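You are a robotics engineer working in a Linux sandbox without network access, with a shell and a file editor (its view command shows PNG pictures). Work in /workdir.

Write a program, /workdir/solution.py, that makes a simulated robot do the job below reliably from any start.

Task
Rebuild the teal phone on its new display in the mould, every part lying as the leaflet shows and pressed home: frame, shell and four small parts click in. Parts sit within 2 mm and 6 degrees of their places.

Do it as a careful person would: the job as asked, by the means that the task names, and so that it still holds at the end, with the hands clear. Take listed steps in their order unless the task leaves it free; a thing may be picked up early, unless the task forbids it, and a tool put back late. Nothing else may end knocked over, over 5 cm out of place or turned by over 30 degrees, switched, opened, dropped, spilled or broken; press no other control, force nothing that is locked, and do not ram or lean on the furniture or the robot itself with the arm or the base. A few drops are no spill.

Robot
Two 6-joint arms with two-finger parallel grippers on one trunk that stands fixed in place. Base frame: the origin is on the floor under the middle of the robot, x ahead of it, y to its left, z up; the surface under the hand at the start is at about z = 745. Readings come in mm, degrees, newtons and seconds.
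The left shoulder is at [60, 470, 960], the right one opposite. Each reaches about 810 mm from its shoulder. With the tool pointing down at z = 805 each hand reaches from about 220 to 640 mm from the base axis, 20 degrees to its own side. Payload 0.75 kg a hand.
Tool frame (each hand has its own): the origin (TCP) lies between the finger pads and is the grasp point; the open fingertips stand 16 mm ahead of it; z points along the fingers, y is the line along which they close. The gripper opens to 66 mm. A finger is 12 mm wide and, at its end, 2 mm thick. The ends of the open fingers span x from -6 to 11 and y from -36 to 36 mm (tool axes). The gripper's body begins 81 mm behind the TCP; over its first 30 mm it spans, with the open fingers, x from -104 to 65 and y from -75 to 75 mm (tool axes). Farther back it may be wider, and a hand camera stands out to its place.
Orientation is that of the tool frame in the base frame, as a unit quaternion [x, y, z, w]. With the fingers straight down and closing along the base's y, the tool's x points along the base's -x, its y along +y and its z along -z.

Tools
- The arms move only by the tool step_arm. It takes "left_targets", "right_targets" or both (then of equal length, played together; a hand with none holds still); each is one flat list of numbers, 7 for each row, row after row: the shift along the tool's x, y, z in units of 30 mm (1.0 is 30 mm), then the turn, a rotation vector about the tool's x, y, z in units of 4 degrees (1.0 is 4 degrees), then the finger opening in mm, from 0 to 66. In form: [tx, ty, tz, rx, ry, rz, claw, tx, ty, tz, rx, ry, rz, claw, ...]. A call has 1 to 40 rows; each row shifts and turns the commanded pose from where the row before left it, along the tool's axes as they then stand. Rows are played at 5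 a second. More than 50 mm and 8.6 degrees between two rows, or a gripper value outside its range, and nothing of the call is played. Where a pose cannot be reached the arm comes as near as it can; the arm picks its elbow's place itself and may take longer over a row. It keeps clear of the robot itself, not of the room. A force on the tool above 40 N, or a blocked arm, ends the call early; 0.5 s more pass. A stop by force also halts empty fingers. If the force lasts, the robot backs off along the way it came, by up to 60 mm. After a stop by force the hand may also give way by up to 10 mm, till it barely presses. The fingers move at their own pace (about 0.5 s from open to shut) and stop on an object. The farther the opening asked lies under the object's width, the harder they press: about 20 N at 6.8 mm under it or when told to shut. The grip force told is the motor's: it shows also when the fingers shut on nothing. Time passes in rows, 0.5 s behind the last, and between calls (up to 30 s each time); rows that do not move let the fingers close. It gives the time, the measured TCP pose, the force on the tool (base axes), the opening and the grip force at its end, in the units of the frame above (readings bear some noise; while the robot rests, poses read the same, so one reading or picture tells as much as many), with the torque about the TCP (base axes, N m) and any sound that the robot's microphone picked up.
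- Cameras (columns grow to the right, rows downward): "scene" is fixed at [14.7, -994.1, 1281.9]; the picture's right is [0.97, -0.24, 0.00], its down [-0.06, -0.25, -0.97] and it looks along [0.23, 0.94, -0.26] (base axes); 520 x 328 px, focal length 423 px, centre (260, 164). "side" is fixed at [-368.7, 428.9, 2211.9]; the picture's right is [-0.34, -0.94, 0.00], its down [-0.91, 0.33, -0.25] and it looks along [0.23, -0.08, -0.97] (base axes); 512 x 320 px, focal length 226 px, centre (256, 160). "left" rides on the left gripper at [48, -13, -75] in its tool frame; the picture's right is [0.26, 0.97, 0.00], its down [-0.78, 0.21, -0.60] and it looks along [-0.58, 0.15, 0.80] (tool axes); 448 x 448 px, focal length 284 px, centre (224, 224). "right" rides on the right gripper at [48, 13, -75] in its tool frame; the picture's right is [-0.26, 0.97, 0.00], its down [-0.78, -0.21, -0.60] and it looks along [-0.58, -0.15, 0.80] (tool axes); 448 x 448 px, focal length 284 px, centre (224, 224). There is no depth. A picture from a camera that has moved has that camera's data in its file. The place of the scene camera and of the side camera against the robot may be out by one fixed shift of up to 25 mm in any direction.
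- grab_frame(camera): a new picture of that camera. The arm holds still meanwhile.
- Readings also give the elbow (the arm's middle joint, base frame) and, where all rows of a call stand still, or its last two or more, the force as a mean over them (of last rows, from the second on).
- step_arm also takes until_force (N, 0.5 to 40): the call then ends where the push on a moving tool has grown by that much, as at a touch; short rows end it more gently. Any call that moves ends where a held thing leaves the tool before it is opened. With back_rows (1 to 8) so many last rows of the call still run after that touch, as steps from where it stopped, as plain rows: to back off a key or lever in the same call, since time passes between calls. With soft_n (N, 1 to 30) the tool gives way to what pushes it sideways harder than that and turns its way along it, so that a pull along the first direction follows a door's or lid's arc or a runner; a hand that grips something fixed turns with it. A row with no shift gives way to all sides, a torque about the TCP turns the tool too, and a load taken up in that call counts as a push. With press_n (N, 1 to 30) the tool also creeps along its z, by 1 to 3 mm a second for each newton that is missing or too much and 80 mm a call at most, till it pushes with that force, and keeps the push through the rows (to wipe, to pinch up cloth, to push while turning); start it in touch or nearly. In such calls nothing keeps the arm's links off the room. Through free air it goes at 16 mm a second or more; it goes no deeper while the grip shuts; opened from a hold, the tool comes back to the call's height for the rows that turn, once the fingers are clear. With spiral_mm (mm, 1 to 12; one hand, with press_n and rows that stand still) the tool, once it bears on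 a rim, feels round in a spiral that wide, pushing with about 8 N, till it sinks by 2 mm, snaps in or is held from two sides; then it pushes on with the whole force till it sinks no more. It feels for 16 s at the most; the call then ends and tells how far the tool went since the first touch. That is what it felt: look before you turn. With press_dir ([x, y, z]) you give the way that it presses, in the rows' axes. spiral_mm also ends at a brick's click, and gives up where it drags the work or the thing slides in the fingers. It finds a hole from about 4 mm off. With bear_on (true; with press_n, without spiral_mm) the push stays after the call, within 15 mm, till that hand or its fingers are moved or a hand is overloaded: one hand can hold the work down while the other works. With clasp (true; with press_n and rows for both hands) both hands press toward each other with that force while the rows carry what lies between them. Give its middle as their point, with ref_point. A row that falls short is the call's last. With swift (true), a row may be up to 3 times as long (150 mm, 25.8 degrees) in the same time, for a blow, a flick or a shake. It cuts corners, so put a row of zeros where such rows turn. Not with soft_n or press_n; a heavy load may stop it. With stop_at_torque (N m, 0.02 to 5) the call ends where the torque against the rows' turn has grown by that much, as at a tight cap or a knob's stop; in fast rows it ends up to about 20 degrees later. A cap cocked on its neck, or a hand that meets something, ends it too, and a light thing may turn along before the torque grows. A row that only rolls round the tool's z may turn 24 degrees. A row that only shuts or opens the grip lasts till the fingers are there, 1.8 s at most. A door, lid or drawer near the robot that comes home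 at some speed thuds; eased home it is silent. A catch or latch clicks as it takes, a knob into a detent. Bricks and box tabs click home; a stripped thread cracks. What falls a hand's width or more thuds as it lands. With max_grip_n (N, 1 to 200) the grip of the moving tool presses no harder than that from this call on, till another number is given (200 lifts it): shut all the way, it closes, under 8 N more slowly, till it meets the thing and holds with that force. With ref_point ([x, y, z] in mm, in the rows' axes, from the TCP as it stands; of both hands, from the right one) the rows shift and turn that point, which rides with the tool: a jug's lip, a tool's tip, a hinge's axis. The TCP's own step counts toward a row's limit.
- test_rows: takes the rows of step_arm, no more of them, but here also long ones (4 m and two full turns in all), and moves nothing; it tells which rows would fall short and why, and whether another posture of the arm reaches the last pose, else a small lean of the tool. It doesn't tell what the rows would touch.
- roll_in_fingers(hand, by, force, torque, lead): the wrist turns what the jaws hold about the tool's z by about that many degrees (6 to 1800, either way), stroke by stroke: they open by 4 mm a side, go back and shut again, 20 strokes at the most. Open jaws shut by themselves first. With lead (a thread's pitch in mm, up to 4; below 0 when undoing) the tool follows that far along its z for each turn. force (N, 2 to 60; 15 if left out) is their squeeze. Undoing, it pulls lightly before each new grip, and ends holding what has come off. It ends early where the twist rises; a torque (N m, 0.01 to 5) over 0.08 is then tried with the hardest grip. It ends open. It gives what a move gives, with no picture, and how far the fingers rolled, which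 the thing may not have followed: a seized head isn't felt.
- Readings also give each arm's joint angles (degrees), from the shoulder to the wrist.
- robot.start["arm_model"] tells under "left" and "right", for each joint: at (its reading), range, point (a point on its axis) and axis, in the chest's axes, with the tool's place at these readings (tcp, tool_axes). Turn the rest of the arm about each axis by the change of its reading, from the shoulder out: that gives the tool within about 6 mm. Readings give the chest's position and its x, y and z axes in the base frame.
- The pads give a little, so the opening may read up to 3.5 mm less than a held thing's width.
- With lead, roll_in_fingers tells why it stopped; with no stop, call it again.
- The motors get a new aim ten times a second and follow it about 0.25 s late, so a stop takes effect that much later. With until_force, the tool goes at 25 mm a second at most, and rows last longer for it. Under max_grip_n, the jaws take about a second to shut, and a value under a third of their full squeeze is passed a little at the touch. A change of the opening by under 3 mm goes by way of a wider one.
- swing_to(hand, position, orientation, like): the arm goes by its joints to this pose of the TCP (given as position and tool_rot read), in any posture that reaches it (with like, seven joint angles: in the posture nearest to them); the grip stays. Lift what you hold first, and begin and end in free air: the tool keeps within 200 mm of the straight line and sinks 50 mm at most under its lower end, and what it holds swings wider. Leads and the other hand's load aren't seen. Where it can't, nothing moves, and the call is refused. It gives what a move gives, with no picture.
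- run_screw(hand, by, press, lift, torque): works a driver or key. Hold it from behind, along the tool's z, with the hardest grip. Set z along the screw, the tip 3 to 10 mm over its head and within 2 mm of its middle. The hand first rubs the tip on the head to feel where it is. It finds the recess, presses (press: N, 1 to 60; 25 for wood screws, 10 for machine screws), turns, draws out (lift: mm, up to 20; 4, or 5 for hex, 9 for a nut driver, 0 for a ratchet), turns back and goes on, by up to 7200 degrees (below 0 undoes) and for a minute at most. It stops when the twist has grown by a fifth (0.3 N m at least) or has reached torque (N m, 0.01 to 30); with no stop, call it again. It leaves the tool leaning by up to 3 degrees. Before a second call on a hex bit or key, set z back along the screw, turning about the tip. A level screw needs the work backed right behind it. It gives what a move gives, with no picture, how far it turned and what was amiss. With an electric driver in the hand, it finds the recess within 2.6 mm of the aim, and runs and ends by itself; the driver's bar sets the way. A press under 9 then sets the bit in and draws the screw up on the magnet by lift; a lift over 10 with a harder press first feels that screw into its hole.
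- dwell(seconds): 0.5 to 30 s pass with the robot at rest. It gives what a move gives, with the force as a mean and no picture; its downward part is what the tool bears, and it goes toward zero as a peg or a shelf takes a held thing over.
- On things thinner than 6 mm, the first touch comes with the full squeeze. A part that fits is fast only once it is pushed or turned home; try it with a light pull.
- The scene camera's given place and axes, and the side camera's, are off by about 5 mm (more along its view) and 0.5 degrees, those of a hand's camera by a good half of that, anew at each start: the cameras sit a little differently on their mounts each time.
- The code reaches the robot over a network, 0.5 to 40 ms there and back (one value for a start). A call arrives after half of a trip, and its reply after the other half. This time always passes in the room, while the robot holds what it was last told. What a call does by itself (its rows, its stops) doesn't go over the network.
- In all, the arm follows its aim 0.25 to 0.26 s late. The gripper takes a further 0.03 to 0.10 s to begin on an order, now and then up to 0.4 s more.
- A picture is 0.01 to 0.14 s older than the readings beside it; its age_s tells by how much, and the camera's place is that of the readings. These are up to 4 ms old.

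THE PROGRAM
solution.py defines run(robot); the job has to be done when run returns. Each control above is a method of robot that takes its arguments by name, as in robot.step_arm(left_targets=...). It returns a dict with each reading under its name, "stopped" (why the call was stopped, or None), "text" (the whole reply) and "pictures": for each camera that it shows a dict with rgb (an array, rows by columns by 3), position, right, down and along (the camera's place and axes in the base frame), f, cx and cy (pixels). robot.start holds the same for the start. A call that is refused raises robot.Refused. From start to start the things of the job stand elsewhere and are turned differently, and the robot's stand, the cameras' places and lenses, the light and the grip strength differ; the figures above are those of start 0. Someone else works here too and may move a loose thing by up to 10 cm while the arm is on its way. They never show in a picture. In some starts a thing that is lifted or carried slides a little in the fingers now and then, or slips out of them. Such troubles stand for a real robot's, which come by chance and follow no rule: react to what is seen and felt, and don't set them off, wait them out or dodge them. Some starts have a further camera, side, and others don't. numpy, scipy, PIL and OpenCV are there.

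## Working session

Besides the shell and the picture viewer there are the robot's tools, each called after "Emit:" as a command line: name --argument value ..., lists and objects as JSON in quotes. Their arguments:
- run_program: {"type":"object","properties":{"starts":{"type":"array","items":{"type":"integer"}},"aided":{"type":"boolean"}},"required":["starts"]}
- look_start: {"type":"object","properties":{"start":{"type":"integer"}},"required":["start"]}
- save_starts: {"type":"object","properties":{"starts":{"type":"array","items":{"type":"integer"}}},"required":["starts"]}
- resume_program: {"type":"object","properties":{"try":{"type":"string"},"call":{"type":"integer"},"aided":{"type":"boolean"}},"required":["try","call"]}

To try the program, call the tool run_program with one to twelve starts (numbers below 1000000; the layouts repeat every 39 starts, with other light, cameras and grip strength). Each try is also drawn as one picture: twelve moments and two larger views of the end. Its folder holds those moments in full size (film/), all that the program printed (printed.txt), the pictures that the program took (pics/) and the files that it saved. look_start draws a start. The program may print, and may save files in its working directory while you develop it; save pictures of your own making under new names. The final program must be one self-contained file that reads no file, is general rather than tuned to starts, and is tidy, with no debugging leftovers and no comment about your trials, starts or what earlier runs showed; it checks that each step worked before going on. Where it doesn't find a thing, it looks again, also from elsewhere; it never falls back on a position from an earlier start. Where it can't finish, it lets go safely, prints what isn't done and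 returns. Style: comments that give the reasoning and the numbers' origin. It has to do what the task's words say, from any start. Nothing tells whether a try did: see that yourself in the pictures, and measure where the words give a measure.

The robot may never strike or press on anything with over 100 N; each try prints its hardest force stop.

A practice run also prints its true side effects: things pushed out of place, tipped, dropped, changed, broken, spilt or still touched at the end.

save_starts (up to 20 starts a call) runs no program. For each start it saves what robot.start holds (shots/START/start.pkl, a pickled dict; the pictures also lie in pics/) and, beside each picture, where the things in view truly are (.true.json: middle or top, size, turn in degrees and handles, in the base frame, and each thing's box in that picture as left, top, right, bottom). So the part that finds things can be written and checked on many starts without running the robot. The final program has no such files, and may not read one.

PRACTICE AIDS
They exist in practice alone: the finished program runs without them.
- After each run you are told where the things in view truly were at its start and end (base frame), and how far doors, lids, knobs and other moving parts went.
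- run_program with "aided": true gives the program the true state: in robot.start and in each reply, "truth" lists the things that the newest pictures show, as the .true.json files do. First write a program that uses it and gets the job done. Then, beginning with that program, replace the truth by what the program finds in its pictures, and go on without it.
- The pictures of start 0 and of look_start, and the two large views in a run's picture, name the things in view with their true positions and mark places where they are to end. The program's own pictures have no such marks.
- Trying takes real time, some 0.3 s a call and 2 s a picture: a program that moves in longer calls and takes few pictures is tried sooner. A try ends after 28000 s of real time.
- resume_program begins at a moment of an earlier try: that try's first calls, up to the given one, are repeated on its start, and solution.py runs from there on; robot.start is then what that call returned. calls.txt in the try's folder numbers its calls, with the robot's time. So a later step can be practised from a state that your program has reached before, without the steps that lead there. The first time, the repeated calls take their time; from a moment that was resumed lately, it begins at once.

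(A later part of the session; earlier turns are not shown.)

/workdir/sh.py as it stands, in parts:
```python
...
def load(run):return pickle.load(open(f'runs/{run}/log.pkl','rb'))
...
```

Emit:
run_program --starts '[160,161,162,163,164,165,166,167,168,169]'

```text
start 160: the program ran to its end; ended at 1560 s after 1674 calls; force stops 0; side effects: none; picture: runs/042_start160/film.png
truly, at the start (base frame, mm): small display middle [439.0, 293.0, 759.0], turned -81.0 degrees; earpiece middle [417.0, -122.0, 760.0], turned -82.0 degrees; selfie camera middle [423.0, -168.0, 760.0], turned -82.0 degrees; vibration motor middle [410.0, -77.0, 760.0], turned -82.0 degrees; main board middle [544.0, -64.0, 759.0], turned -82.0 degrees; charging board middle [551.0, -119.0, 760.0], turned -82.0 degrees; headphone jack middle [430.0, -219.0, 760.0], turned -82.0 degrees; slim battery middle [562.0, -193.0, 760.0], turned -82.0 degrees; mid frame middle [528.0, 307.0, 760.0], turned -81.0 degrees; main camera middle [466.0, -69.0, 760.0], turned -82.0 degrees; shield lid middle [473.0, -120.0, 759.0], turned -82.0 degrees; loudspeaker middle [480.0, -174.0, 760.0], turned -82.0 degrees; teal phone shell middle [617.0, 321.0, 762.0], turned -81.0 degrees; camera glass middle [488.0, -225.0, 759.0], turned -82.0 degrees; module rest middle [498.0, -143.0, 751.0], turned -82.0 degrees; panel rest middle [528.0, 307.0, 751.0], turned -81.0 degrees
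truly, at the end (base frame, mm): small display middle [511.0, 103.0, 768.0], turned -92.0 degrees; main board middle [511.0, 138.0, 772.0], turned -91.0 degrees; slim battery middle [510.0, 95.0, 773.0], turned -92.0 degrees; mid frame middle [511.0, 103.0, 771.0], turned -92.0 degrees; teal phone shell middle [511.0, 103.0, 774.0], turned -92.0 degrees; camera glass middle [526.0, 142.0, 778.0], turned -102.0 degrees; panel rest middle [528.0, 307.0, 751.0], turned -81.0 degrees; module rest middle [501.0, -148.0, 751.0], turned -83.0 degrees; display mould middle [511.0, 103.0, 758.0], turned -92.0 degrees; red phone middle [650.0, -675.0, 785.0], turned -90.0 degrees
The display is home, 0.4 mm and 0.0 degrees off.
The mid frame is home, 0.3 mm and 0.0 degrees off.
The vibration motor is home, 0.1 mm and 0.0 degrees off.
The selfie camera is home, 0.3 mm and 0.4 degrees off.
The earpiece is home, 0.2 mm and 0.4 degrees off.
The main board is home, 0.4 mm and 0.0 degrees off.
The shield lid is home, 0.4 mm and 0.5 degrees off.
A clip sprang open; now 3 of 3 hold.
The main camera is home, 0.4 mm and 2.4 degrees off.
The charging board is home, 0.1 mm and 0.3 degrees off.
The loudspeaker is home, 0.2 mm and 0.7 degrees off.
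The headphone jack is not home yet.
The headphone jack is not home yet.
The headphone jack is not home yet.
The headphone jack is home, 0.3 mm and 2.7 degrees off.
The battery is home, 0.6 mm and 0.0 degrees off.
The shell is home, 0.1 mm and 0.3 degrees off.
The camera glass is home, 0.2 mm and 0.0 degrees off.
The phone is rebuilt, and all its clips hold.

start 161: the program ran to its end; ended at 1576 s after 1677 calls; force stops 0; side effects: none; picture: runs/042_start161/film.png
truly, at the start (base frame, mm): small display middle [347.0, 314.0, 759.0], turned -91.0 degrees; earpiece middle [359.0, -123.0, 760.0], turned -85.0 degrees; selfie camera middle [364.0, -169.0, 760.0], turned -85.0 degrees; vibration motor middle [355.0, -77.0, 760.0], turned -85.0 degrees; main board middle [489.0, -71.0, 759.0], turned -85.0 degrees; charging board middle [494.0, -127.0, 760.0], turned -85.0 degrees; headphone jack middle [369.0, -221.0, 760.0], turned -85.0 degrees; slim battery middle [501.0, -200.0, 760.0], turned -85.0 degrees; mid frame middle [437.0, 312.0, 760.0], turned -91.0 degrees; main camera middle [411.0, -72.0, 760.0], turned -85.0 degrees; shield lid middle [416.0, -124.0, 759.0], turned -85.0 degrees; loudspeaker middle [421.0, -178.0, 760.0], turned -85.0 degrees; teal phone shell middle [527.0, 310.0, 762.0], turned -91.0 degrees; camera glass middle [426.0, -230.0, 759.0], turned -85.0 degrees; panel rest middle [437.0, 312.0, 751.0], turned -91.0 degrees; module rest middle [440.0, -148.0, 751.0], turned -85.0 degrees
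truly, at the end (base frame, mm): small display middle [513.0, 103.0, 768.0], turned -91.0 degrees; mid frame middle [513.0, 103.0, 771.0], turned -91.0 degrees; teal phone shell middle [513.0, 103.0, 774.0], turned -91.0 degrees; camera glass middle [527.0, 142.0, 778.0], turned -81.0 degrees; panel rest middle [437.0, 312.0, 751.0], turned -91.0 degrees; module rest middle [446.0, -154.0, 751.0], turned -86.0 degrees; display mould middle [513.0, 102.0, 758.0], turned -91.0 degrees; red phone middle [650.0, -675.0, 785.0], turned -90.0 degrees
The display is home, 0.3 mm and 0.0 degrees off.
The mid frame is home, 0.1 mm and 0.2 degrees off.
The vibration motor is home, 0.3 mm and 0.0 degrees off.
The selfie camera is home, 0.0 mm and 1.4 degrees off.
The earpiece is home, 0.2 mm and 0.2 degrees off.
The main board is home, 0.4 mm and 0.1 degrees off.
The shield lid is home, 0.2 mm and 0.7 degrees off.
A clip sprang open; now 3 of 3 hold.
The main camera is home, 0.3 mm and 1.9 degrees off.
The charging board is home, 0.6 mm and 0.1 degrees off.
The loudspeaker is home, 0.3 mm and 0.1 degrees off.
The headphone jack is not home yet.
The headphone jack is not home yet.
The headphone jack is not home yet.
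The headphone jack is not home yet.
The headphone jack is home, 0.3 mm and 3.7 degrees off.
The battery is home, 0.5 mm and 0.4 degrees off.
The shell is home, 0.2 mm and 0.3 degrees off.
The camera glass is home, 0.1 mm and 0.0 degrees off.
The phone is rebuilt, and all its clips hold.

start 162: the program ran to its end; ended at 1553 s after 1604 calls; force stops 0; side effects: none; picture: runs/042_start162/film.png
truly, at the start (base frame, mm): small display middle [446.0, 384.0, 759.0], turned -106.0 degrees; earpiece middle [372.0, -101.0, 760.0], turned -106.0 degrees; selfie camera middle [359.0, -145.0, 760.0], turned -106.0 degrees; vibration motor middle [384.0, -57.0, 760.0], turned -106.0 degrees; main board middle [512.0, -99.0, 759.0], turned -106.0 degrees; charging board middle [496.0, -153.0, 760.0], turned -106.0 degrees; headphone jack middle [345.0, -195.0, 760.0], turned -106.0 degrees; slim battery middle [476.0, -224.0, 760.0], turned -106.0 degrees; mid frame middle [532.0, 359.0, 760.0], turned -106.0 degrees; main camera middle [438.0, -72.0, 760.0], turned -106.0 degrees; shield lid middle [424.0, -122.0, 759.0], turned -106.0 degrees; loudspeaker middle [409.0, -174.0, 760.0], turned -106.0 degrees; teal phone shell middle [619.0, 334.0, 762.0], turned -106.0 degrees; camera glass middle [395.0, -224.0, 759.0], turned -106.0 degrees; module rest middle [438.0, -153.0, 751.0], turned -106.0 degrees; display mould middle [510.0, 105.0, 758.0], turned -90.0 degrees
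truly, at the end (base frame, mm): small display middle [513.0, 102.0, 768.0], turned -91.0 degrees; main board middle [513.0, 136.0, 772.0], turned -90.0 degrees; mid frame middle [513.0, 102.0, 771.0], turned -91.0 degrees; teal phone shell middle [513.0, 102.0, 774.0], turned -91.0 degrees; camera glass middle [528.0, 141.0, 778.0], turned -84.0 degrees; panel rest middle [531.0, 360.0, 751.0], turned -106.0 degrees; module rest middle [442.0, -156.0, 751.0], turned -105.0 degrees; display mould middle [513.0, 102.0, 758.0], turned -91.0 degrees; red phone middle [650.0, -675.0, 785.0], turned -90.0 degrees
The display is home, 0.2 mm and 0.1 degrees off.
The mid frame is home, 0.6 mm and 0.2 degrees off.
The vibration motor is home, 0.4 mm and 0.0 degrees off.
The selfie camera is home, 0.3 mm and 0.9 degrees off.
The earpiece is home, 0.1 mm and 0.2 degrees off.
The main board is home, 0.5 mm and 0.3 degrees off.
The shield lid is home, 0.0 mm and 0.2 degrees off.
The main camera is home, 0.1 mm and 1.1 degrees off.
The charging board is home, 0.3 mm and 0.7 degrees off.
The loudspeaker is home, 0.6 mm and 0.7 degrees off.
The headphone jack is home, 0.8 mm and 0.2 degrees off.
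Trouble with the battery: it has slipped out of the fingers.
The battery lies face up at 428, -130, 744.
The battery is home, 0.2 mm and 0.1 degrees off.
The shell is home, 0.2 mm and 0.1 degrees off.
Trouble with the camera glass: the fingers have missed it.
The camera glass lies face up at 419, -352, 758.
The camera glass is home, 0.1 mm and 0.0 degrees off.
The phone is rebuilt, and all its clips hold.

start 163: the program ran to its end; ended at 1340 s after 1411 calls; force stops 0; side effects: none; picture: runs/042_start163/film.png
truly, at the start (base frame, mm): small display middle [438.0, 334.0, 759.0], turned -83.0 degrees; earpiece middle [453.0, -97.0, 760.0], turned -115.0 degrees; selfie camera middle [433.0, -138.0, 760.0], turned -115.0 degrees; vibration motor middle [473.0, -55.0, 760.0], turned -115.0 degrees; main board middle [591.0, -118.0, 759.0], turned -115.0 degrees; charging board middle [567.0, -169.0, 760.0], turned -115.0 degrees; headphone jack middle [411.0, -185.0, 760.0], turned -115.0 degrees; slim battery middle [535.0, -236.0, 760.0], turned -115.0 degrees; mid frame middle [527.0, 345.0, 760.0], turned -83.0 degrees; main camera middle [524.0, -79.0, 760.0], turned -115.0 degrees; shield lid middle [501.0, -126.0, 759.0], turned -115.0 degrees; loudspeaker middle [478.0, -175.0, 760.0], turned -115.0 degrees; teal phone shell middle [616.0, 357.0, 762.0], turned -83.0 degrees; camera glass middle [456.0, -222.0, 759.0], turned -115.0 degrees; module rest middle [510.0, -159.0, 751.0], turned -115.0 degrees; panel rest middle [527.0, 345.0, 751.0], turned -83.0 degrees
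truly, at the end (base frame, mm): small display middle [511.0, 103.0, 768.0], turned -92.0 degrees; main board middle [511.0, 137.0, 772.0], turned -91.0 degrees; slim battery middle [510.0, 94.0, 773.0], turned -92.0 degrees; mid frame middle [511.0, 103.0, 771.0], turned -92.0 degrees; teal phone shell middle [511.0, 103.0, 774.0], turned -92.0 degrees; camera glass middle [526.0, 142.0, 778.0], turned -92.0 degrees; panel rest middle [527.0, 345.0, 751.0], turned -83.0 degrees; module rest middle [510.0, -159.0, 751.0], turned -114.0 degrees; display mould middle [511.0, 102.0, 758.0], turned -92.0 degrees; red phone middle [650.0, -675.0, 785.0], turned -90.0 degrees
The display is home, 0.3 mm and 0.1 degrees off.
The mid frame is home, 0.3 mm and 0.0 degrees off.
The vibration motor is home, 0.4 mm and 0.0 degrees off.
The selfie camera is home, 0.3 mm and 1.0 degrees off.
The earpiece is home, 0.7 mm and 0.6 degrees off.
The main board is home, 0.4 mm and 0.2 degrees off.
The shield lid is home, 0.5 mm and 0.0 degrees off.
A clip sprang open; now 2 of 2 hold.
The main camera is home, 0.3 mm and 0.3 degrees off.
The charging board is home, 0.3 mm and 0.4 degrees off.
The loudspeaker is home, 0.1 mm and 0.3 degrees off.
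The headphone jack is home, 0.6 mm and 0.6 degrees off.
The battery is home, 0.4 mm and 0.6 degrees off.
The shell is home, 0.2 mm and 0.1 degrees off.
The camera glass is home, 0.0 mm and 0.0 degrees off.
The phone is rebuilt, and all its clips hold.

start 164: the program ran to its end; ended at 1444 s after 1524 calls; force stops 0; side effects: none; picture: runs/042_start164/film.png
truly, at the start (base frame, mm): small display middle [428.0, 352.0, 759.0], turned -71.0 degrees; earpiece middle [471.0, -80.0, 760.0], turned -92.0 degrees; main board middle [607.0, -46.0, 759.0], turned -92.0 degrees; charging board middle [605.0, -102.0, 760.0], turned -92.0 degrees; headphone jack middle [468.0, -178.0, 760.0], turned -92.0 degrees; slim battery middle [602.0, -176.0, 760.0], turned -92.0 degrees; mid frame middle [513.0, 382.0, 760.0], turned -71.0 degrees; main camera middle [529.0, -37.0, 760.0], turned -92.0 degrees; shield lid middle [527.0, -88.0, 759.0], turned -92.0 degrees; loudspeaker middle [525.0, -142.0, 760.0], turned -92.0 degrees; teal phone shell middle [598.0, 412.0, 762.0], turned -71.0 degrees; camera glass middle [523.0, -194.0, 759.0], turned -92.0 degrees; display mould middle [510.0, 155.0, 758.0], turned -90.0 degrees; panel rest middle [513.0, 382.0, 751.0], turned -71.0 degrees; module rest middle [548.0, -115.0, 751.0], turned -92.0 degrees; phone leaflet middle [804.0, 229.0, 878.0], turned -93.0 degrees
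truly, at the end (base frame, mm): small display middle [512.0, 154.0, 768.0], turned -91.0 degrees; main board middle [512.0, 189.0, 772.0], turned -90.0 degrees; slim battery middle [511.0, 146.0, 773.0], turned -91.0 degrees; mid frame middle [512.0, 154.0, 771.0], turned -91.0 degrees; teal phone shell middle [512.0, 154.0, 774.0], turned -92.0 degrees; camera glass middle [527.0, 193.0, 778.0], turned -91.0 degrees; panel rest middle [513.0, 382.0, 751.0], turned -71.0 degrees; display mould middle [512.0, 154.0, 758.0], turned -91.0 degrees; red phone middle [650.0, -625.0, 785.0], turned -90.0 degrees; module rest middle [552.0, -118.0, 751.0], turned -92.0 degrees
The display is home, 0.3 mm and 0.1 degrees off.
The mid frame is home, 0.2 mm and 0.0 degrees off.
The vibration motor is home, 0.2 mm and 0.0 degrees off.
The selfie camera is home, 0.3 mm and 1.0 degrees off.
The earpiece is home, 0.6 mm and 1.0 degrees off.
The main board is home, 0.7 mm and 0.5 degrees off.
The shield lid is home, 0.2 mm and 0.3 degrees off.
The main camera is home, 0.3 mm and 0.2 degrees off.
The charging board is home, 0.4 mm and 0.1 degrees off.
The loudspeaker is home, 0.2 mm and 0.1 degrees off.
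The headphone jack is home, 1.0 mm and 0.7 degrees off.
The battery is home, 0.7 mm and 0.6 degrees off.
The shell is home, 0.4 mm and 0.5 degrees off.
The camera glass is home, 0.1 mm and 0.0 degrees off.
Trouble: it found no way there; nothing moved.
Trouble: it found no way there; nothing moved.
The phone is rebuilt, and all its clips hold.

start 165: the program ran to its end; ended at 1836 s after 1608 calls; force stops 0; side effects: none; picture: runs/042_start165/film.png
truly, at the start (base frame, mm): small display middle [450.0, 314.0, 759.0], turned -96.0 degrees; earpiece middle [389.0, -179.0, 760.0], turned -70.0 degrees; vibration motor middle [373.0, -136.0, 760.0], turned -70.0 degrees; main board middle [501.0, -95.0, 759.0], turned -70.0 degrees; charging board middle [520.0, -148.0, 760.0], turned -70.0 degrees; slim battery middle [546.0, -217.0, 760.0], turned -70.0 degrees; mid frame middle [540.0, 305.0, 760.0], turned -96.0 degrees; main camera middle [426.0, -116.0, 760.0], turned -70.0 degrees; shield lid middle [444.0, -165.0, 759.0], turned -70.0 degrees; loudspeaker middle [462.0, -216.0, 760.0], turned -70.0 degrees; teal phone shell middle [629.0, 296.0, 762.0], turned -96.0 degrees; display mould middle [510.0, 105.0, 758.0], turned -90.0 degrees; panel rest middle [540.0, 305.0, 751.0], turned -96.0 degrees; module rest middle [473.0, -182.0, 751.0], turned -70.0 degrees; phone leaflet middle [806.0, 214.0, 878.0], turned -89.0 degrees
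truly, at the end (base frame, mm): small display middle [514.0, 113.0, 770.0], turned -91.0 degrees; earpiece middle [517.0, 168.0, 772.0], turned -91.0 degrees; selfie camera middle [500.0, 168.0, 773.0], turned -91.0 degrees; vibration motor middle [533.0, 168.0, 772.0], turned -80.0 degrees; main board middle [514.0, 147.0, 773.0], turned -90.0 degrees; charging board middle [515.0, 64.0, 777.0], turned -96.0 degrees; headphone jack middle [532.0, 66.0, 779.0], turned -88.0 degrees; slim battery middle [514.0, 105.0, 775.0], turned -91.0 degrees; mid frame middle [514.0, 113.0, 774.0], turned -91.0 degrees; main camera middle [528.0, 152.0, 774.0], turned -90.0 degrees; shield lid middle [505.0, 150.0, 773.0], turned -90.0 degrees; loudspeaker middle [495.0, 64.0, 777.0], turned -91.0 degrees; teal phone shell middle [629.0, 296.0, 762.0], turned -96.0 degrees; panel rest middle [540.0, 305.0, 751.0], turned -96.0 degrees; module rest middle [480.0, -192.0, 751.0], turned -75.0 degrees; display mould middle [515.0, 116.0, 758.0], turned -90.0 degrees
ff.
The vibration motor is home, 0.4 mm and 0.0 degrees off.
The selfie camera is home, 0.3 mm and 1.6 degrees off.
The earpiece is home, 0.5 mm and 0.3 degrees off.
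The main board is home, 0.6 mm and 1.0 degrees off.
The shield lid is home, 0.1 mm and 0.4 degrees off.
The main camera is home, 0.1 mm and 0.8 degrees off.
The charging board is home, 0.2 mm and 1.9 degrees off.
The loudspeaker is home, 0.1 mm and 0.0 degrees off.
The headphone jack is home, 0.2 mm and 2.5 degrees off.
The battery is home, 0.3 mm and 0.2 degrees off.
The charging board may have left its place.
The charging board is not home yet.
The charging board is not home yet.
The charging board is not home yet.
The charging board is not home yet.
Trouble with the charging board: the mould is not where it was.
The charging board lies face up at 279, -99, 768.
The charging board is not home yet.
Trouble with the charging board: it has slipped out of the fingers.
The charging board lies face up at 279, -99, 768.
Trouble with the charging board: the mould is not where it was.
Trouble with the charging board: the mould is not where it was.
Trouble with the charging board: the mould is not where it was.
The charging board lies face up at 279, -96, 769.
Trouble with the charging board: the mould is not where it was.
Trouble with the charging board: the mould is not where it was.
Trouble with the charging board: the mould is not where it was.
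The charging board lies face up at 279, -95, 770.
Trouble with the charging board: the mould is not where it was.
Trouble with the charging board: the mould is not where it was.
Trouble with the charging board: the mould is not where it was.
The charging board lies face up at 279, -94, 771.
Trouble with the charging board: the mould is not where it was.
Trouble with the charging board: the mould is not where it was.
Trouble with the charging board: the mould is not where it was.
The charging board lies face up at 279, -94, 772.
Trouble with the charging board: the mould is not where it was.
Trouble with the charging board: the mould is not where it was.
Trouble with the charging board: the mould is not where it was.
The charging board lies face up at 279, -94, 772.
Trouble with the charging board: the mould is not where it was.
Trouble with the charging board: the mould is not where it was.
Trouble with the charging board: the mould is not where it was.
Stopped: Stuck('the charging board could not be fitted'). Not done: charging board, shell, camera glass.

start 166: the program ran to its end; ended at 1427 s after 1487 calls; force stops 0; side effects: none; picture: runs/042_start166/film.png
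truly, at the start (base frame, mm): small display middle [474.0, 332.0, 759.0], turned -101.0 degrees; earpiece middle [344.0, -70.0, 760.0], turned -91.0 degrees; selfie camera middle [343.0, -116.0, 760.0], turned -91.0 degrees; vibration motor middle [344.0, -24.0, 760.0], turned -91.0 degrees; main board middle [478.0, -33.0, 759.0], turned -91.0 degrees; charging board middle [477.0, -89.0, 760.0], turned -91.0 degrees; headphone jack middle [342.0, -168.0, 760.0], turned -91.0 degrees; slim battery middle [476.0, -163.0, 760.0], turned -91.0 degrees; mid frame middle [563.0, 315.0, 760.0], turned -101.0 degrees; main camera middle [400.0, -26.0, 760.0], turned -91.0 degrees; shield lid middle [399.0, -78.0, 759.0], turned -91.0 degrees; loudspeaker middle [398.0, -132.0, 760.0], turned -91.0 degrees; teal phone shell middle [651.0, 297.0, 762.0], turned -101.0 degrees; camera glass middle [397.0, -183.0, 759.0], turned -91.0 degrees; module rest middle [421.0, -104.0, 751.0], turned -91.0 degrees; display mould middle [510.0, 105.0, 758.0], turned -90.0 degrees
truly, at the end (base frame, mm): small display middle [264.0, -48.0, 768.0], turned -90.0 degrees; main board middle [265.0, -14.0, 772.0], turned -90.0 degrees; slim battery middle [264.0, -57.0, 773.0], turned -90.0 degrees; mid frame middle [264.0, -48.0, 771.0], turned -90.0 degrees; teal phone shell middle [264.0, -48.0, 774.0], turned -90.0 degrees; camera glass middle [278.0, -9.0, 778.0], turned -75.0 degrees; panel rest middle [561.0, 314.0, 751.0], turned -101.0 degrees; module rest middle [431.0, -111.0, 751.0], turned -96.0 degrees; display mould middle [264.0, -48.0, 758.0], turned -90.0 degrees; red phone middle [650.0, -675.0, 785.0], turned -90.0 degrees
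The display is home, 0.2 mm and 0.1 degrees off.
The mid frame is home, 0.5 mm and 0.0 degrees off.
The vibration motor is home, 0.2 mm and 0.0 degrees off.
The selfie camera is home, 0.1 mm and 0.9 degrees off.
The earpiece is home, 0.4 mm and 0.2 degrees off.
The main board is home, 0.1 mm and 0.5 degrees off.
The shield lid is home, 0.3 mm and 0.5 degrees off.
The main camera is home, 0.3 mm and 0.7 degrees off.
The charging board is home, 0.4 mm and 0.2 degrees off.
The loudspeaker is home, 0.1 mm and 0.2 degrees off.
The headphone jack is home, 0.4 mm and 1.2 degrees off.
The battery is not home yet.
The battery is home, 0.2 mm and 0.1 degrees off.
The shell is home, 0.2 mm and 0.4 degrees off.
The camera glass is home, 0.1 mm and 0.0 degrees off.
Trouble: it found no way there; nothing moved.
Trouble: it found no way there; nothing moved.
Trouble: it found no way there; nothing moved.
Trouble: it found no way there; nothing moved.
Not done: the mould is not back at its place.
The phone is rebuilt, and all its clips hold.

start 167: the program ran to its end; ended at 1476 s after 1499 calls; force stops 0; side effects: none; picture: runs/042_start167/film.png
truly, at the start (base frame, mm): small display middle [435.0, 394.0, 759.0], turned -115.0 degrees; earpiece middle [424.0, -119.0, 760.0], turned -74.0 degrees; selfie camera middle [436.0, -163.0, 760.0], turned -74.0 degrees; vibration motor middle [411.0, -74.0, 760.0], turned -74.0 degrees; main board middle [542.0, -43.0, 759.0], turned -74.0 degrees; charging board middle [557.0, -97.0, 760.0], turned -74.0 degrees; headphone jack middle [451.0, -213.0, 760.0], turned -74.0 degrees; slim battery middle [577.0, -168.0, 760.0], turned -74.0 degrees; mid frame middle [517.0, 356.0, 760.0], turned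 -115.0 degrees; main camera middle [465.0, -59.0, 760.0], turned -74.0 degrees; shield lid middle [479.0, -109.0, 759.0], turned -74.0 degrees; loudspeaker middle [494.0, -161.0, 760.0], turned -74.0 degrees; teal phone shell middle [599.0, 319.0, 762.0], turned -115.0 degrees; camera glass middle [508.0, -211.0, 759.0], turned -74.0 degrees; module rest middle [508.0, -128.0, 751.0], turned -74.0 degrees; display mould middle [510.0, 105.0, 758.0], turned -90.0 degrees
truly, at the end (base frame, mm): small display middle [510.0, 102.0, 768.0], turned -92.0 degrees; main board middle [511.0, 136.0, 772.0], turned -92.0 degrees; slim battery middle [509.0, 93.0, 773.0], turned -93.0 degrees; mid frame middle [510.0, 102.0, 771.0], turned -93.0 degrees; teal phone shell middle [510.0, 102.0, 774.0], turned -93.0 degrees; camera glass middle [526.0, 140.0, 778.0], turned -88.0 degrees; panel rest middle [499.0, 362.0, 751.0], turned -114.0 degrees; module rest middle [512.0, -131.0, 751.0], turned -75.0 degrees; display mould middle [510.0, 101.0, 758.0], turned -93.0 degrees; red phone middle [650.0, -675.0, 785.0], turned -90.0 degrees
The display is home, 0.6 mm and 0.0 degrees off.
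The mid frame is home, 0.2 mm and 0.0 degrees off.
The vibration motor is home, 0.3 mm and 0.0 degrees off.
The selfie camera is home, 0.1 mm and 1.8 degrees off.
The earpiece is home, 0.5 mm and 0.1 degrees off.
The main board is home, 0.6 mm and 0.4 degrees off.
The shield lid is home, 0.0 mm and 0.5 degrees off.
The main camera is home, 0.2 mm and 1.3 degrees off.
The charging board is home, 0.2 mm and 0.2 degrees off.
The loudspeaker is home, 0.2 mm and 0.2 degrees off.
The headphone jack is home, 0.1 mm and 1.9 degrees off.
The battery is not home yet.
The battery is home, 0.9 mm and 0.1 degrees off.
Trouble with the shell: it has slipped out of the fingers.
The shell lies face up at 311, 74, 760.
The shell is home, 0.2 mm and 0.5 degrees off.
Trouble with the camera glass: it has slipped out of the fingers.
The camera glass lies face up at 302, 7, 776.
The camera glass is home, 0.1 mm and 0.0 degrees off.
The phone is rebuilt, and all its clips hold.

start 168: the program ran to its end; ended at 1535 s after 1620 calls; force stops 0; side effects: none; picture: runs/042_start168/film.png
truly, at the start (base frame, mm): small display middle [391.0, 335.0, 759.0], turned -68.0 degrees; earpiece middle [480.0, -107.0, 760.0], turned -88.0 degrees; selfie camera middle [481.0, -153.0, 760.0], turned -88.0 degrees; vibration motor middle [478.0, -61.0, 760.0], turned -88.0 degrees; main board middle [612.0, -63.0, 759.0], turned -88.0 degrees; charging board middle [614.0, -119.0, 760.0], turned -88.0 degrees; headphone jack middle [482.0, -205.0, 760.0], turned -88.0 degrees; slim battery middle [616.0, -193.0, 760.0], turned -88.0 degrees; mid frame middle [475.0, 368.0, 760.0], turned -68.0 degrees; main camera middle [534.0, -59.0, 760.0], turned -88.0 degrees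; shield lid middle [536.0, -111.0, 759.0], turned -88.0 degrees; loudspeaker middle [537.0, -165.0, 760.0], turned -88.0 degrees; teal phone shell middle [559.0, 401.0, 762.0], turned -68.0 degrees; camera glass middle [539.0, -217.0, 759.0], turned -88.0 degrees; module rest middle [558.0, -137.0, 751.0], turned -88.0 degrees; display mould middle [510.0, 105.0, 758.0], turned -90.0 degrees
truly, at the end (base frame, mm): small display middle [512.0, 104.0, 768.0], turned -92.0 degrees; main board middle [513.0, 138.0, 772.0], turned -91.0 degrees; slim battery middle [512.0, 95.0, 773.0], turned -92.0 degrees; mid frame middle [512.0, 104.0, 771.0], turned -92.0 degrees; teal phone shell middle [512.0, 104.0, 774.0], turned -92.0 degrees; camera glass middle [527.0, 143.0, 778.0], turned -82.0 degrees; panel rest middle [475.0, 368.0, 751.0], turned -68.0 degrees; display mould middle [512.0, 104.0, 758.0], turned -92.0 degrees; module rest middle [558.0, -142.0, 751.0], turned -89.0 degrees; red phone middle [650.0, -675.0, 785.0], turned -90.0 degrees
The display is home, 0.3 mm and 0.1 degrees off.
The mid frame is home, 0.3 mm and 0.1 degrees off.
Trouble with the vibration motor: it has slipped out of the fingers.
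The vibration motor lies face up at 339, -147, 744.
The vibration motor is home, 0.8 mm and 0.0 degrees off.
The selfie camera is home, 0.2 mm and 2.8 degrees off.
The earpiece is home, 0.5 mm and 0.7 degrees off.
The main board is home, 0.5 mm and 0.5 degrees off.
The shield lid is home, 0.7 mm and 0.7 degrees off.
The main camera is home, 0.2 mm and 1.5 degrees off.
The charging board is home, 0.6 mm and 0.5 degrees off.
The loudspeaker is home, 0.2 mm and 0.1 degrees off.
The headphone jack is home, 0.2 mm and 0.8 degrees off.
The battery is home, 0.4 mm and 0.3 degrees off.
Trouble with the shell: it has slipped out of the fingers.
The shell lies face up at 537, 400, 753.
The shell is home, 0.3 mm and 0.6 degrees off.
Trouble with the camera glass: it has slipped out of the fingers.
The camera glass lies face up at 413, -127, 745.
The camera glass is home, 0.1 mm and 0.0 degrees off.
The phone is rebuilt, and all its clips hold.

start 169: the program ran to its end; ended at 1759 s after 1747 calls; force stops 0; side effects: none; picture: runs/042_start169/film.png
truly, at the start (base frame, mm): small display middle [449.0, 354.0, 759.0], turned -92.0 degrees; earpiece middle [399.0, -154.0, 760.0], turned -72.0 degrees; selfie camera middle [413.0, -197.0, 760.0], turned -72.0 degrees; vibration motor middle [385.0, -110.0, 760.0], turned -72.0 degrees; main board middle [514.0, -75.0, 759.0], turned -72.0 degrees; charging board middle [531.0, -128.0, 760.0], turned -72.0 degrees; headphone jack middle [428.0, -247.0, 760.0], turned -72.0 degrees; slim battery middle [554.0, -199.0, 760.0], turned -72.0 degrees; mid frame middle [539.0, 350.0, 760.0], turned -92.0 degrees; main camera middle [438.0, -93.0, 760.0], turned -72.0 degrees; shield lid middle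 [454.0, -142.0, 759.0], turned -72.0 degrees; loudspeaker middle [470.0, -194.0, 760.0], turned -72.0 degrees; teal phone shell middle [629.0, 346.0, 762.0], turned -92.0 degrees; camera glass middle [486.0, -243.0, 759.0], turned -72.0 degrees; display mould middle [510.0, 105.0, 758.0], turned -90.0 degrees; panel rest middle [539.0, 350.0, 751.0], turned -92.0 degrees
truly, at the end (base frame, mm): small display middle [514.0, 98.0, 768.0], turned -92.0 degrees; main board middle [515.0, 133.0, 772.0], turned -91.0 degrees; slim battery middle [514.0, 89.0, 773.0], turned -92.0 degrees; mid frame middle [514.0, 98.0, 771.0], turned -92.0 degrees; teal phone shell middle [514.0, 98.0, 774.0], turned -92.0 degrees; camera glass middle [530.0, 137.0, 778.0], turned -93.0 degrees; panel rest middle [537.0, 350.0, 751.0], turned -92.0 degrees; module rest middle [490.0, -167.0, 751.0], turned -77.0 degrees; display mould middle [514.0, 98.0, 758.0], turned -92.0 degrees; red phone middle [650.0, -675.0, 785.0], turned -90.0 degrees
Trouble with the display: it has slipped out of the fingers.
The display lies face up at 460, 366, 756.
The display is home, 0.7 mm and 0.3 degrees off.
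The mid frame is home, 0.4 mm and 0.0 degrees off.
The vibration motor is home, 0.7 mm and 0.1 degrees off.
The selfie camera is home, 0.2 mm and 0.1 degrees off.
The earpiece is home, 0.3 mm and 0.4 degrees off.
The main board is home, 0.1 mm and 0.2 degrees off.
The shield lid is home, 0.3 mm and 0.5 degrees off.
The main camera is home, 0.1 mm and 0.4 degrees off.
The charging board is home, 0.5 mm and 0.0 degrees off.
The loudspeaker is home, 0.3 mm and 0.8 degrees off.
The headphone jack is home, 0.6 mm and 1.0 degrees off.
The battery is home, 0.4 mm and 0.3 degrees off.
The earpiece may have left its place.
The earpiece is not home yet.
The earpiece is not home yet.
The earpiece is home, 0.5 mm and 0.9 degrees off.
Trouble with the shell: it has slipped out of the fingers.
The shell lies face up at 335, 127, 744.
The shell is home, 0.4 mm and 0.1 degrees off.
The camera glass is home, 0.2 mm and 0.0 degrees off.
Trouble: it found no way there; nothing moved.
Trouble: it found no way there; nothing moved.
The phone is rebuilt, and all its clips hold.
```

```bash
cd /workdir; cat pl.py pq.py; for s in 164 166 169; do echo == $s; grep -n -i "refus" runs/042_start$s/calls.txt | head; done; tail -110 runs/042_start166/calls.txt | awk '{printf "%s:%s:%s ", $1,$2,substr($4,1,2)}'; echo; head -3 runs/042_start165/printed.txt
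```

```text
import glob,os,json,sys
r=sys.argv[1].replace('_','_start');a,b=int(sys.argv[2]),int(sys.argv[3])
P=sorted((int(os.path.basename(f).split('_')[0]),f) for f in glob.glob(f'runs/{r}/pics/*.json'));P=[p for p in P if p[0]]
C=[l.split() for l in open(f'runs/{r}/calls.txt')];G=[c for c in C if c[-1]=='grab_frame']
print(' '.join("{}:{}:{:.0f},{:.0f}".format(g[0],p[0],*json.load(open(p[1]))['position'][1:]) for g,p in zip(G,P) if a<int(g[0])<b))
# pq.py scale cols crop|- run:n,n,n  (pictures saved by the runner)
import sys,cv2,glob,numpy as np
sc,cols,crop=float(sys.argv[1]),int(sys.argv[2]),sys.argv[3];I=[]
for a in sys.argv[4:]:
    r,ns=a.split(':');d='runs/'+r.replace('_','_start')+'/pics/'
    for n in ns.split(','):
        f=glob.glob(d+'%03d_*.png'%int(n))[0];im=cv2.imread(f)
        if crop!='-':x0,y0,x1,y1=map(int,crop.split(','));im=im[y0:y1,x0:x1]
        im=cv2.resize(im,None,fx=sc,fy=sc,interpolation=cv2.INTER_CUBIC);cv2.putText(im,n,(4,16),0,.55,(0,255,255),1);I.append(im)
I+=[I[0]*0]*(-len(I)%cols)
cv2.imwrite('v/a.png',np.vstack([np.hstack(I[k:k+cols]) for k in range(0,len(I),cols)]))
== 164
== 166
== 169
1374:1294.8:sw 1375:1295.6:sw 1376:1297.3:st 1377:1297.3:gr 1378:1298.9:st 1379:1298.9:gr 1380:1300.7:st 1381:1304.6:st 1382:1304.6:gr 1383:1305.5:sw 1384:1306.2:sw 1385:1307.0:sw 1386:1307.7:sw 1387:1308.5:sw 1388:1309.2:sw 1389:1309.9:sw 1390:1310.7:sw 1391:1311.5:sw 1392:1312.5:sw 1393:1316.4:st 1394:1319.1:st 1395:1319.1:gr 1396:1320.4:st 1397:1320.5:gr 1398:1323.3:st 1399:1326.1:st 1400:1326.1:gr 1401:1327.4:st 1402:1327.4:gr 1403:1333.3:st 1404:1333.3:gr 1405:1334.2:sw 1406:1334.9:sw 1407:1335.7:sw 1408:1336.4:sw 1409:1337.2:sw 1410:1337.9:sw 1411:1338.6:sw 1412:1339.3:sw 1413:1340.1:sw 1414:1340.9:sw 1415:1341.9:sw 1416:1345.8:st 1417:1348.5:st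 1418:1348.5:gr 1419:1349.9:st 1420:1349.9:gr 1421:1352.7:st 1422:1355.4:st 1423:1355.4:gr 1424:1356.8:st 1425:1356.8:gr 1426:1362.6:st 1427:1362.6:gr 1428:1363.4:sw 1429:1364.2:sw 1430:1364.9:sw 1431:1365.7:sw 1432:1366.4:sw 1433:1367.1:sw 1434:1367.8:sw 1435:1368.6:sw 1436:1369.3:sw 1437:1370.1:sw 1438:1371.1:sw 1439:1375.0:st 1440:1377.7:st 1441:1377.8:gr 1442:1379.1:st 1443:1379.1:gr 1444:1381.9:st 1445:1384.7:st 1446:1384.7:gr 1447:1386.0:st 1448:1386.0:gr 1449:1391.8:st 1450:1391.8:gr 1451:1392.7:sw 1452:1393.5:sw 1453:1394.2:sw 1454:1395.0:sw 1455:1395.7:sw 1456:1396.4:sw 1457:1397.1:sw 1458:1397.9:sw 1459:1398.7:sw 1460:1399.7:sw 1461:1404.2:st 1462:1404.2:gr 1463:1405.0:sw 1464:1405.8:sw 1465:1405.8:gr 1466:1406.6:sw 1467:1407.3:sw 1468:1408.1:sw 1469:1408.8:sw 1470:1409.5:sw 1471:1410.3:sw 1472:1411.2:st 1473:1417.1:st 1474:1417.9:sw 1475:1418.6:st 1476:1419.3:sw 1477:1420.1:sw 1478:1420.9:sw 1479:1423.4:st 1480:1423.4:gr 1481:1425.0:st 1482:1425.0:gr 1483:1427.3:st 
The display is home, 0.4 mm and 0.0 degrees off.
The mid frame is home, 0.3 mm and 0.1 degrees off.
The vibration motor is home, 0.4 mm and 0.0 degrees off.
```

```bash
cd /workdir && awk '{printf "%s", ($4=="grab_frame"? " ["$1"]" : ($4=="step_arm"?"R":"s"))}' runs/042_start165/calls.txt | cut -c1500-4500
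```

```text
R [726]R [728]R [730]R [732]R [734]R [736]R [738]R [740]R [742]ss [745]ssssssR [753]sssssssssssssssssssR [774]ss [777]ssssssss [786]RsssR [792]R [794]R [796]R [798]R [800]R [802]R [804]R [806]R [808]R [810]R [812]ss [815]ssssssR [823]sssssssssssssssssssR [844]ss [847]ssssssss [856]RsssR [862]R [864]R [866]R [868]R [870]R [872]R [874]R [876]R [878]R [880]R [882]ss [885]ssssssR [893]ssssssssssssssssssR [913]ss [916]ssssssss [925]RsssR [931]R [933]R [935]R [937]R [939]R [941]R [943]R [945]R [947]R [949]R [951]ss [954]ssssssR [962]sssssssssssssssssssssssR [987]ss [990]sssssssss [1000]RssR [1005]R [1007]R [1009]R [1011]R [1013]R [1015]R [1017]R [1019]R [1021]R [1023]R [1025]R [1027]R [1029]R [1031]R [1033]R [1035]R [1037]R [1039]R [1041]R [1043]R [1045]R [1047]R [1049]R [1051]R [1053]ss [1056]ssssssR [1064]ssssssssssRsssR [1080]R [1082]R [1084]R [1086]RR [1089]ss [1092]ssssssRs [1101]sssssssssssssRsssR [1120]R [1122]R [1124]R [1126]RR [1129]ss [1132]ssssssR [1140]sssssssssssssRsssR [1159]R [1161]R [1163]R [1165]R [1167]R [1169]R [1171]ss [1174]sssssssR [1183]sssssR [1190]sR [1193]R [1195]R [1197]R [1199]R [1201]R [1203]R [1205]R [1207]R [1209]R [1211]R [1213]R [1215]R [1217]ss [1220]ssssssR [1228]sssssR [1235]R [1237]R [1239]R [1241]R [1243]sR [1246]R [1248]R [1250]R [1252]R [1254]R [1256]sR [1259]R [1261]R [1263]R [1265]R [1267]R [1269]sR [1272]R [1274]R [1276]R [1278]R [1280]R [1282]R [1284]sR [1287]R [1289]R [1291]R [1293]R [1295]R [1297]sR [1300]R [1302]R [1304]R [1306]R [1308]R [1310]sR [1313]R [1315]R [1317]R [1319]R [1321]R [1323]R [1325]sR [1328]R [1330]R [1332]R [1334]R [1336]R [1338]sR [1341]R [1343]R [1345]R [1347]R [1349]R [1351]sR [1354]R [1356]R [1358]R [1360]R [1362]R [1364]R [1366]sR [1369]R [1371]R [1373]R [1375]R [1377]R [1379]sR [1382]R [1384]R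 [1386]R [1388]R [1390]R [1392]sR [1395]R [1397]R [1399]R [1401]R [1403]R [1405]R [1407]sR [1410]R [1412]R [1414]R [1416]R [1418]R [1420]sR [1423]R [1425]R [1427]R [1429]R [1431]R [1433]sR [1436]R [1438]R [1440]R [1442]R [1444]R [1446]R [1448]sR [1451]R [1453]R [1455]R [1457]R [1459]R [1461]sR [1464]R [1466]R [1468]R [1470]R [1472]R [1474]sR [1477]R [1479]R [1481]sssssssssssssssssssssssssssssssssRR [1517]R [1519]R [1521]ssssssssssssssssssssssR [1545]R [1547]R [1549]sssssssssssssssssssssssssssssssR [1582]R [1584]RR [1587]ss [1590]sssssssRRsRssR [1605]R [1607]R
```

```bash
cd /workdir && python3 pl.py 042_165 770 1240
```

```text
774:826:-56,894 777:829:-57,879 786:838:-59,863 792:844:4,859 794:847:-84,873 796:849:-195,862 798:851:-109,859 800:853:-137,922 802:855:-183,922 804:857:-193,920 806:859:-230,920 808:861:-280,922 810:863:-304,917 812:865:-293,877 815:868:-292,865 823:876:-291,852 844:898:-80,893 847:901:-83,879 856:910:-84,865 862:916:2,861 864:918:-85,871 866:920:-196,859 868:922:-108,860 870:924:-134,915 872:926:-174,915 874:928:-214,914 876:931:-262,916 878:933:-306,915 880:935:-349,916 882:937:-301,876 885:940:-299,863 893:948:-297,850 913:968:-49,892 916:971:-52,878 925:980:-53,863 931:986:0,853 933:989:-86,854 935:991:-197,853 937:993:-111,854 939:995:-106,957 941:997:-173,957 943:999:-216,958 945:1001:-234,953 947:1003:-276,954 949:1005:-316,955 951:1007:-266,877 954:1010:-265,865 962:1018:-264,851 987:1044:-8,886 990:1047:-9,879 1000:1057:-11,864 1005:1062:49,869 1007:1064:-46,870 1009:1066:-159,869 1011:1068:-66,868 1013:1070:-2,871 1015:1072:-90,853 1017:1074:18,853 1019:1076:80,880 1021:1078:79,879 1023:1081:19,866 1025:1083:-91,853 1027:1085:-5,855 1029:1087:-4,862 1031:1089:-91,854 1033:1091:18,866 1035:1093:79,880 1037:1095:2,862 1039:1097:-85,872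 1041:1099:-196,859 1043:1101:-109,859 1045:1103:-108,859 1047:1105:-196,858 1049:1107:-85,868 1051:1109:3,860 1053:1112:-58,895 1056:1115:-60,878 1064:1123:-61,865 1080:1139:4,860 1082:1141:-87,872 1084:1143:-196,860 1086:1145:-108,861 1089:1148:-58,894 1092:1151:-59,878 1101:1160:-61,865 1120:1180:4,860 1122:1182:-84,873 1124:1184:-196,860 1126:1186:-108,859 1129:1189:-57,894 1132:1192:-59,878 1140:1200:-60,865 1159:1219:5,859 1161:1222:-86,872 1163:1224:-195,861 1165:1226:-108,859 1167:1228:-123,927 1169:1230:-154,926 1171:1232:-58,890 1174:1235:-60,877 1183:1244:-61,865 1190:1251:-56,894 1193:1254:-131,1063 1195:1256:-114,986 1197:1258:-119,935 1199:1260:-152,931 1201:1262:-65,897 1203:1264:-145,900 1205:1267:-109,868 1207:1269:-198,866 1209:1271:-86,878 1211:1273:2,871 1213:1275:-125,937 1215:1277:-157,931 1217:1279:-49,898 1220:1282:-53,877 1228:1290:-55,864 1235:1297:-128,929 1237:1299:-159,927 1239:1301:-68,890
```

```bash
cd /workdir && python3 pq.py 2.2 4 130,100,320,290 042_165:847,918,989,1097,1141,1182,1222,1271,849,920,991,1099
```

```text
(no output)
```

View /workdir/v/a.png

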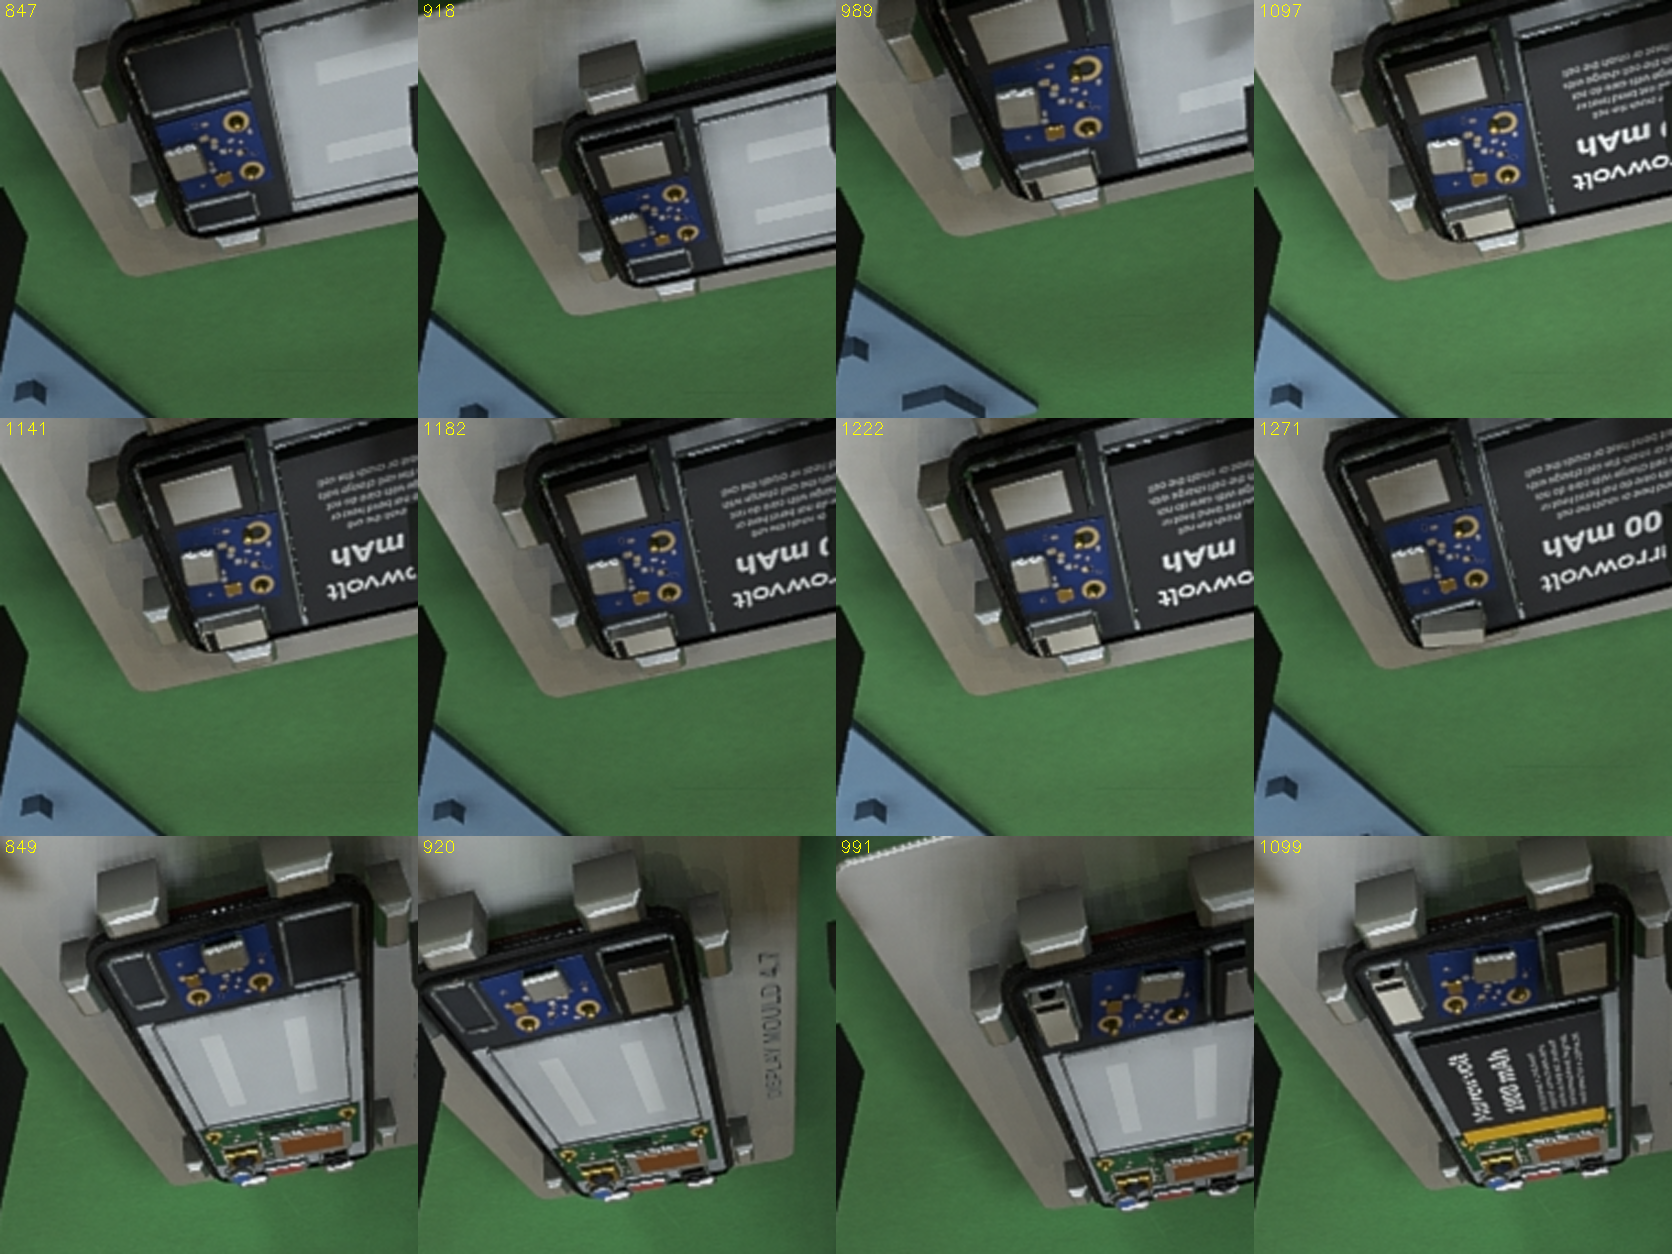

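```bash
cd /workdir && ls -d runs/03[0-6]_* | tr '\n' ' '; for d in runs/03[3-6]_*; do [ -f $d/log.txt ] && echo "$d $(grep 'INSPECT charge' $d/log.txt | tr -d '[]' | awk '{printf "%s:%.1f ", $1,$11}')"; done; python3 - <<'E'
import pickle,glob,numpy as np
np.set_printoptions(precision=1,suppress=True,linewidth=170)
TIP=np.array([3.4,0,15.9,1])
for d in sorted(glob.glob('runs/03[3-6]_*/log.pkl')):
    L=pickle.load(open(d,'rb'));A=[e for e in L if e['k'] in('arm','log')]
    for i,e in enumerate(A):
        if e['k']=='log' and 'at lead jack' in e['s']:
            j=next((k for k in range(i+1,len(A)) if A[k]['k']=='log' and ('opened' in A[k]['s'] or 'at lead' in A[k]['s'])),None)
            if j is None or 'opened' not in A[j]['s']:continue
            b=[a for a in A[i:j] if a['k']=='arm'][-3:];c=[a for a in A[j:j+8] if a['k']=='arm'][:2]
            seen=[a['s'].split('seen')[1].split(']')[0] for a in A[i:j] if a['k']=='log' and 'seen' in a['s']]
            t0=b[1]['tool']@TIP
            print(d[5:17],seen,'op',b[1]['op'],b[2]['op'],'F',b[0]['F'][2],b[1]['F'][2],*[(a['tool']@TIP-t0)[:3] for a in b[2:]+c])
    del L
E
```

```text
runs/030_start0 runs/030_start12 runs/030_start2 runs/030_start26 runs/030_start29 runs/030_start3 runs/030_start31 runs/030_start5 runs/030_start6 runs/030_start7 runs/031_start1 runs/031_start10 runs/031_start12 runs/031_start26 runs/031_start29 runs/031_start31 runs/031_start4 runs/031_start42 runs/031_start45 runs/031_start46 runs/031_start8 runs/031_start9 runs/032_start0 runs/032_start2 runs/032_start26 runs/032_start3 runs/032_start40 runs/032_start43 runs/032_start44 runs/032_start5 runs/032_start6 runs/032_start7 runs/033_start11 runs/033_start13 runs/033_start14 runs/033_start15 runs/033_start16 runs/033_start17 runs/033_start18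 runs/033_start19 runs/034_start11 runs/034_start14 runs/034_start18 runs/034_start19 runs/035_start20 runs/035_start21 runs/035_start22 runs/035_start23 runs/035_start24 runs/035_start25 runs/035_start27 runs/035_start28 runs/036_start30 runs/036_start32 runs/036_start33 runs/036_start34 runs/036_start35 runs/036_start36 runs/033_start11 1021:2.8 
runs/033_start13 1514:3.2 
runs/033_start14 1249:-0.0 
runs/033_start15 1054:1.7 
runs/033_start16 864:1.2 
runs/033_start17 1075:2.9 1125:1.0 
runs/033_start18 908:2.3 955:0.0 1004:1.7 
runs/033_start19 1107:1.5 
runs/034_start11 
runs/034_start14 
runs/034_start18 
runs/034_start19 
runs/035_start20 1271:1.5 
runs/035_start21 1040:1.6 
runs/035_start22 1164:1.1 
runs/035_start23 1352:-0.2 
runs/035_start24 918:-0.3 
runs/035_start25 924:-0.6 
runs/035_start27 973:1.3 
runs/035_start28 926:1.2 
runs/036_start30 1081:1.8 1391:-11.9 1399:-11.8 1450:-11.9 1486:-11.7 1527:-10.9 1577:-11.4 
runs/036_start32 862:0.2 1107:0.2 
runs/036_start33 821:0.2 1132:0.7 
runs/036_start34 882:1.8 1129:-2.8 
runs/036_start35 887:0.7 
runs/036_start36 872:2.5 1132:-3.2 
036_start30/ [' [0.03 -0.34 -0.09'] op 6.1 15.3 F 6.5 0.4 [-0.9  1.3  0.3] [-0.9  1.4  2.5] [-1.   0.9  4.9]
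036_start32/ [' [-0.01 -0.22 -0.26'] op 6.1 14.8 F 6.5 -1.2 [ 0.1  0.9 -0.3] [-0.1  0.7  2.6] [1.1 2.6 7.5]
036_start33/ [' [-0.34 -0.42 0.45'] op 6.3 10.3 F 5.8 1.3 [0.2 0.6 0. ] [0.8 0.7 4.3] [ 0.9  0.7 20.8]
036_start34/ [' [-0.35 -0.08 -0.60'] op 6.0 13.1 F 6.1 0.2 [-0.7  0.4 -0.8] [1.5 1.3 4.4] [ 1.4  1.2 19.9]
036_start36/ [' [-0.21 -0.13 -0.15'] op 5.9 14.9 F 5.3 0.2 [-0.2  0.1  0. ] [-0.9 -0.7  2.2] [0.2 0.6 7.3]
```

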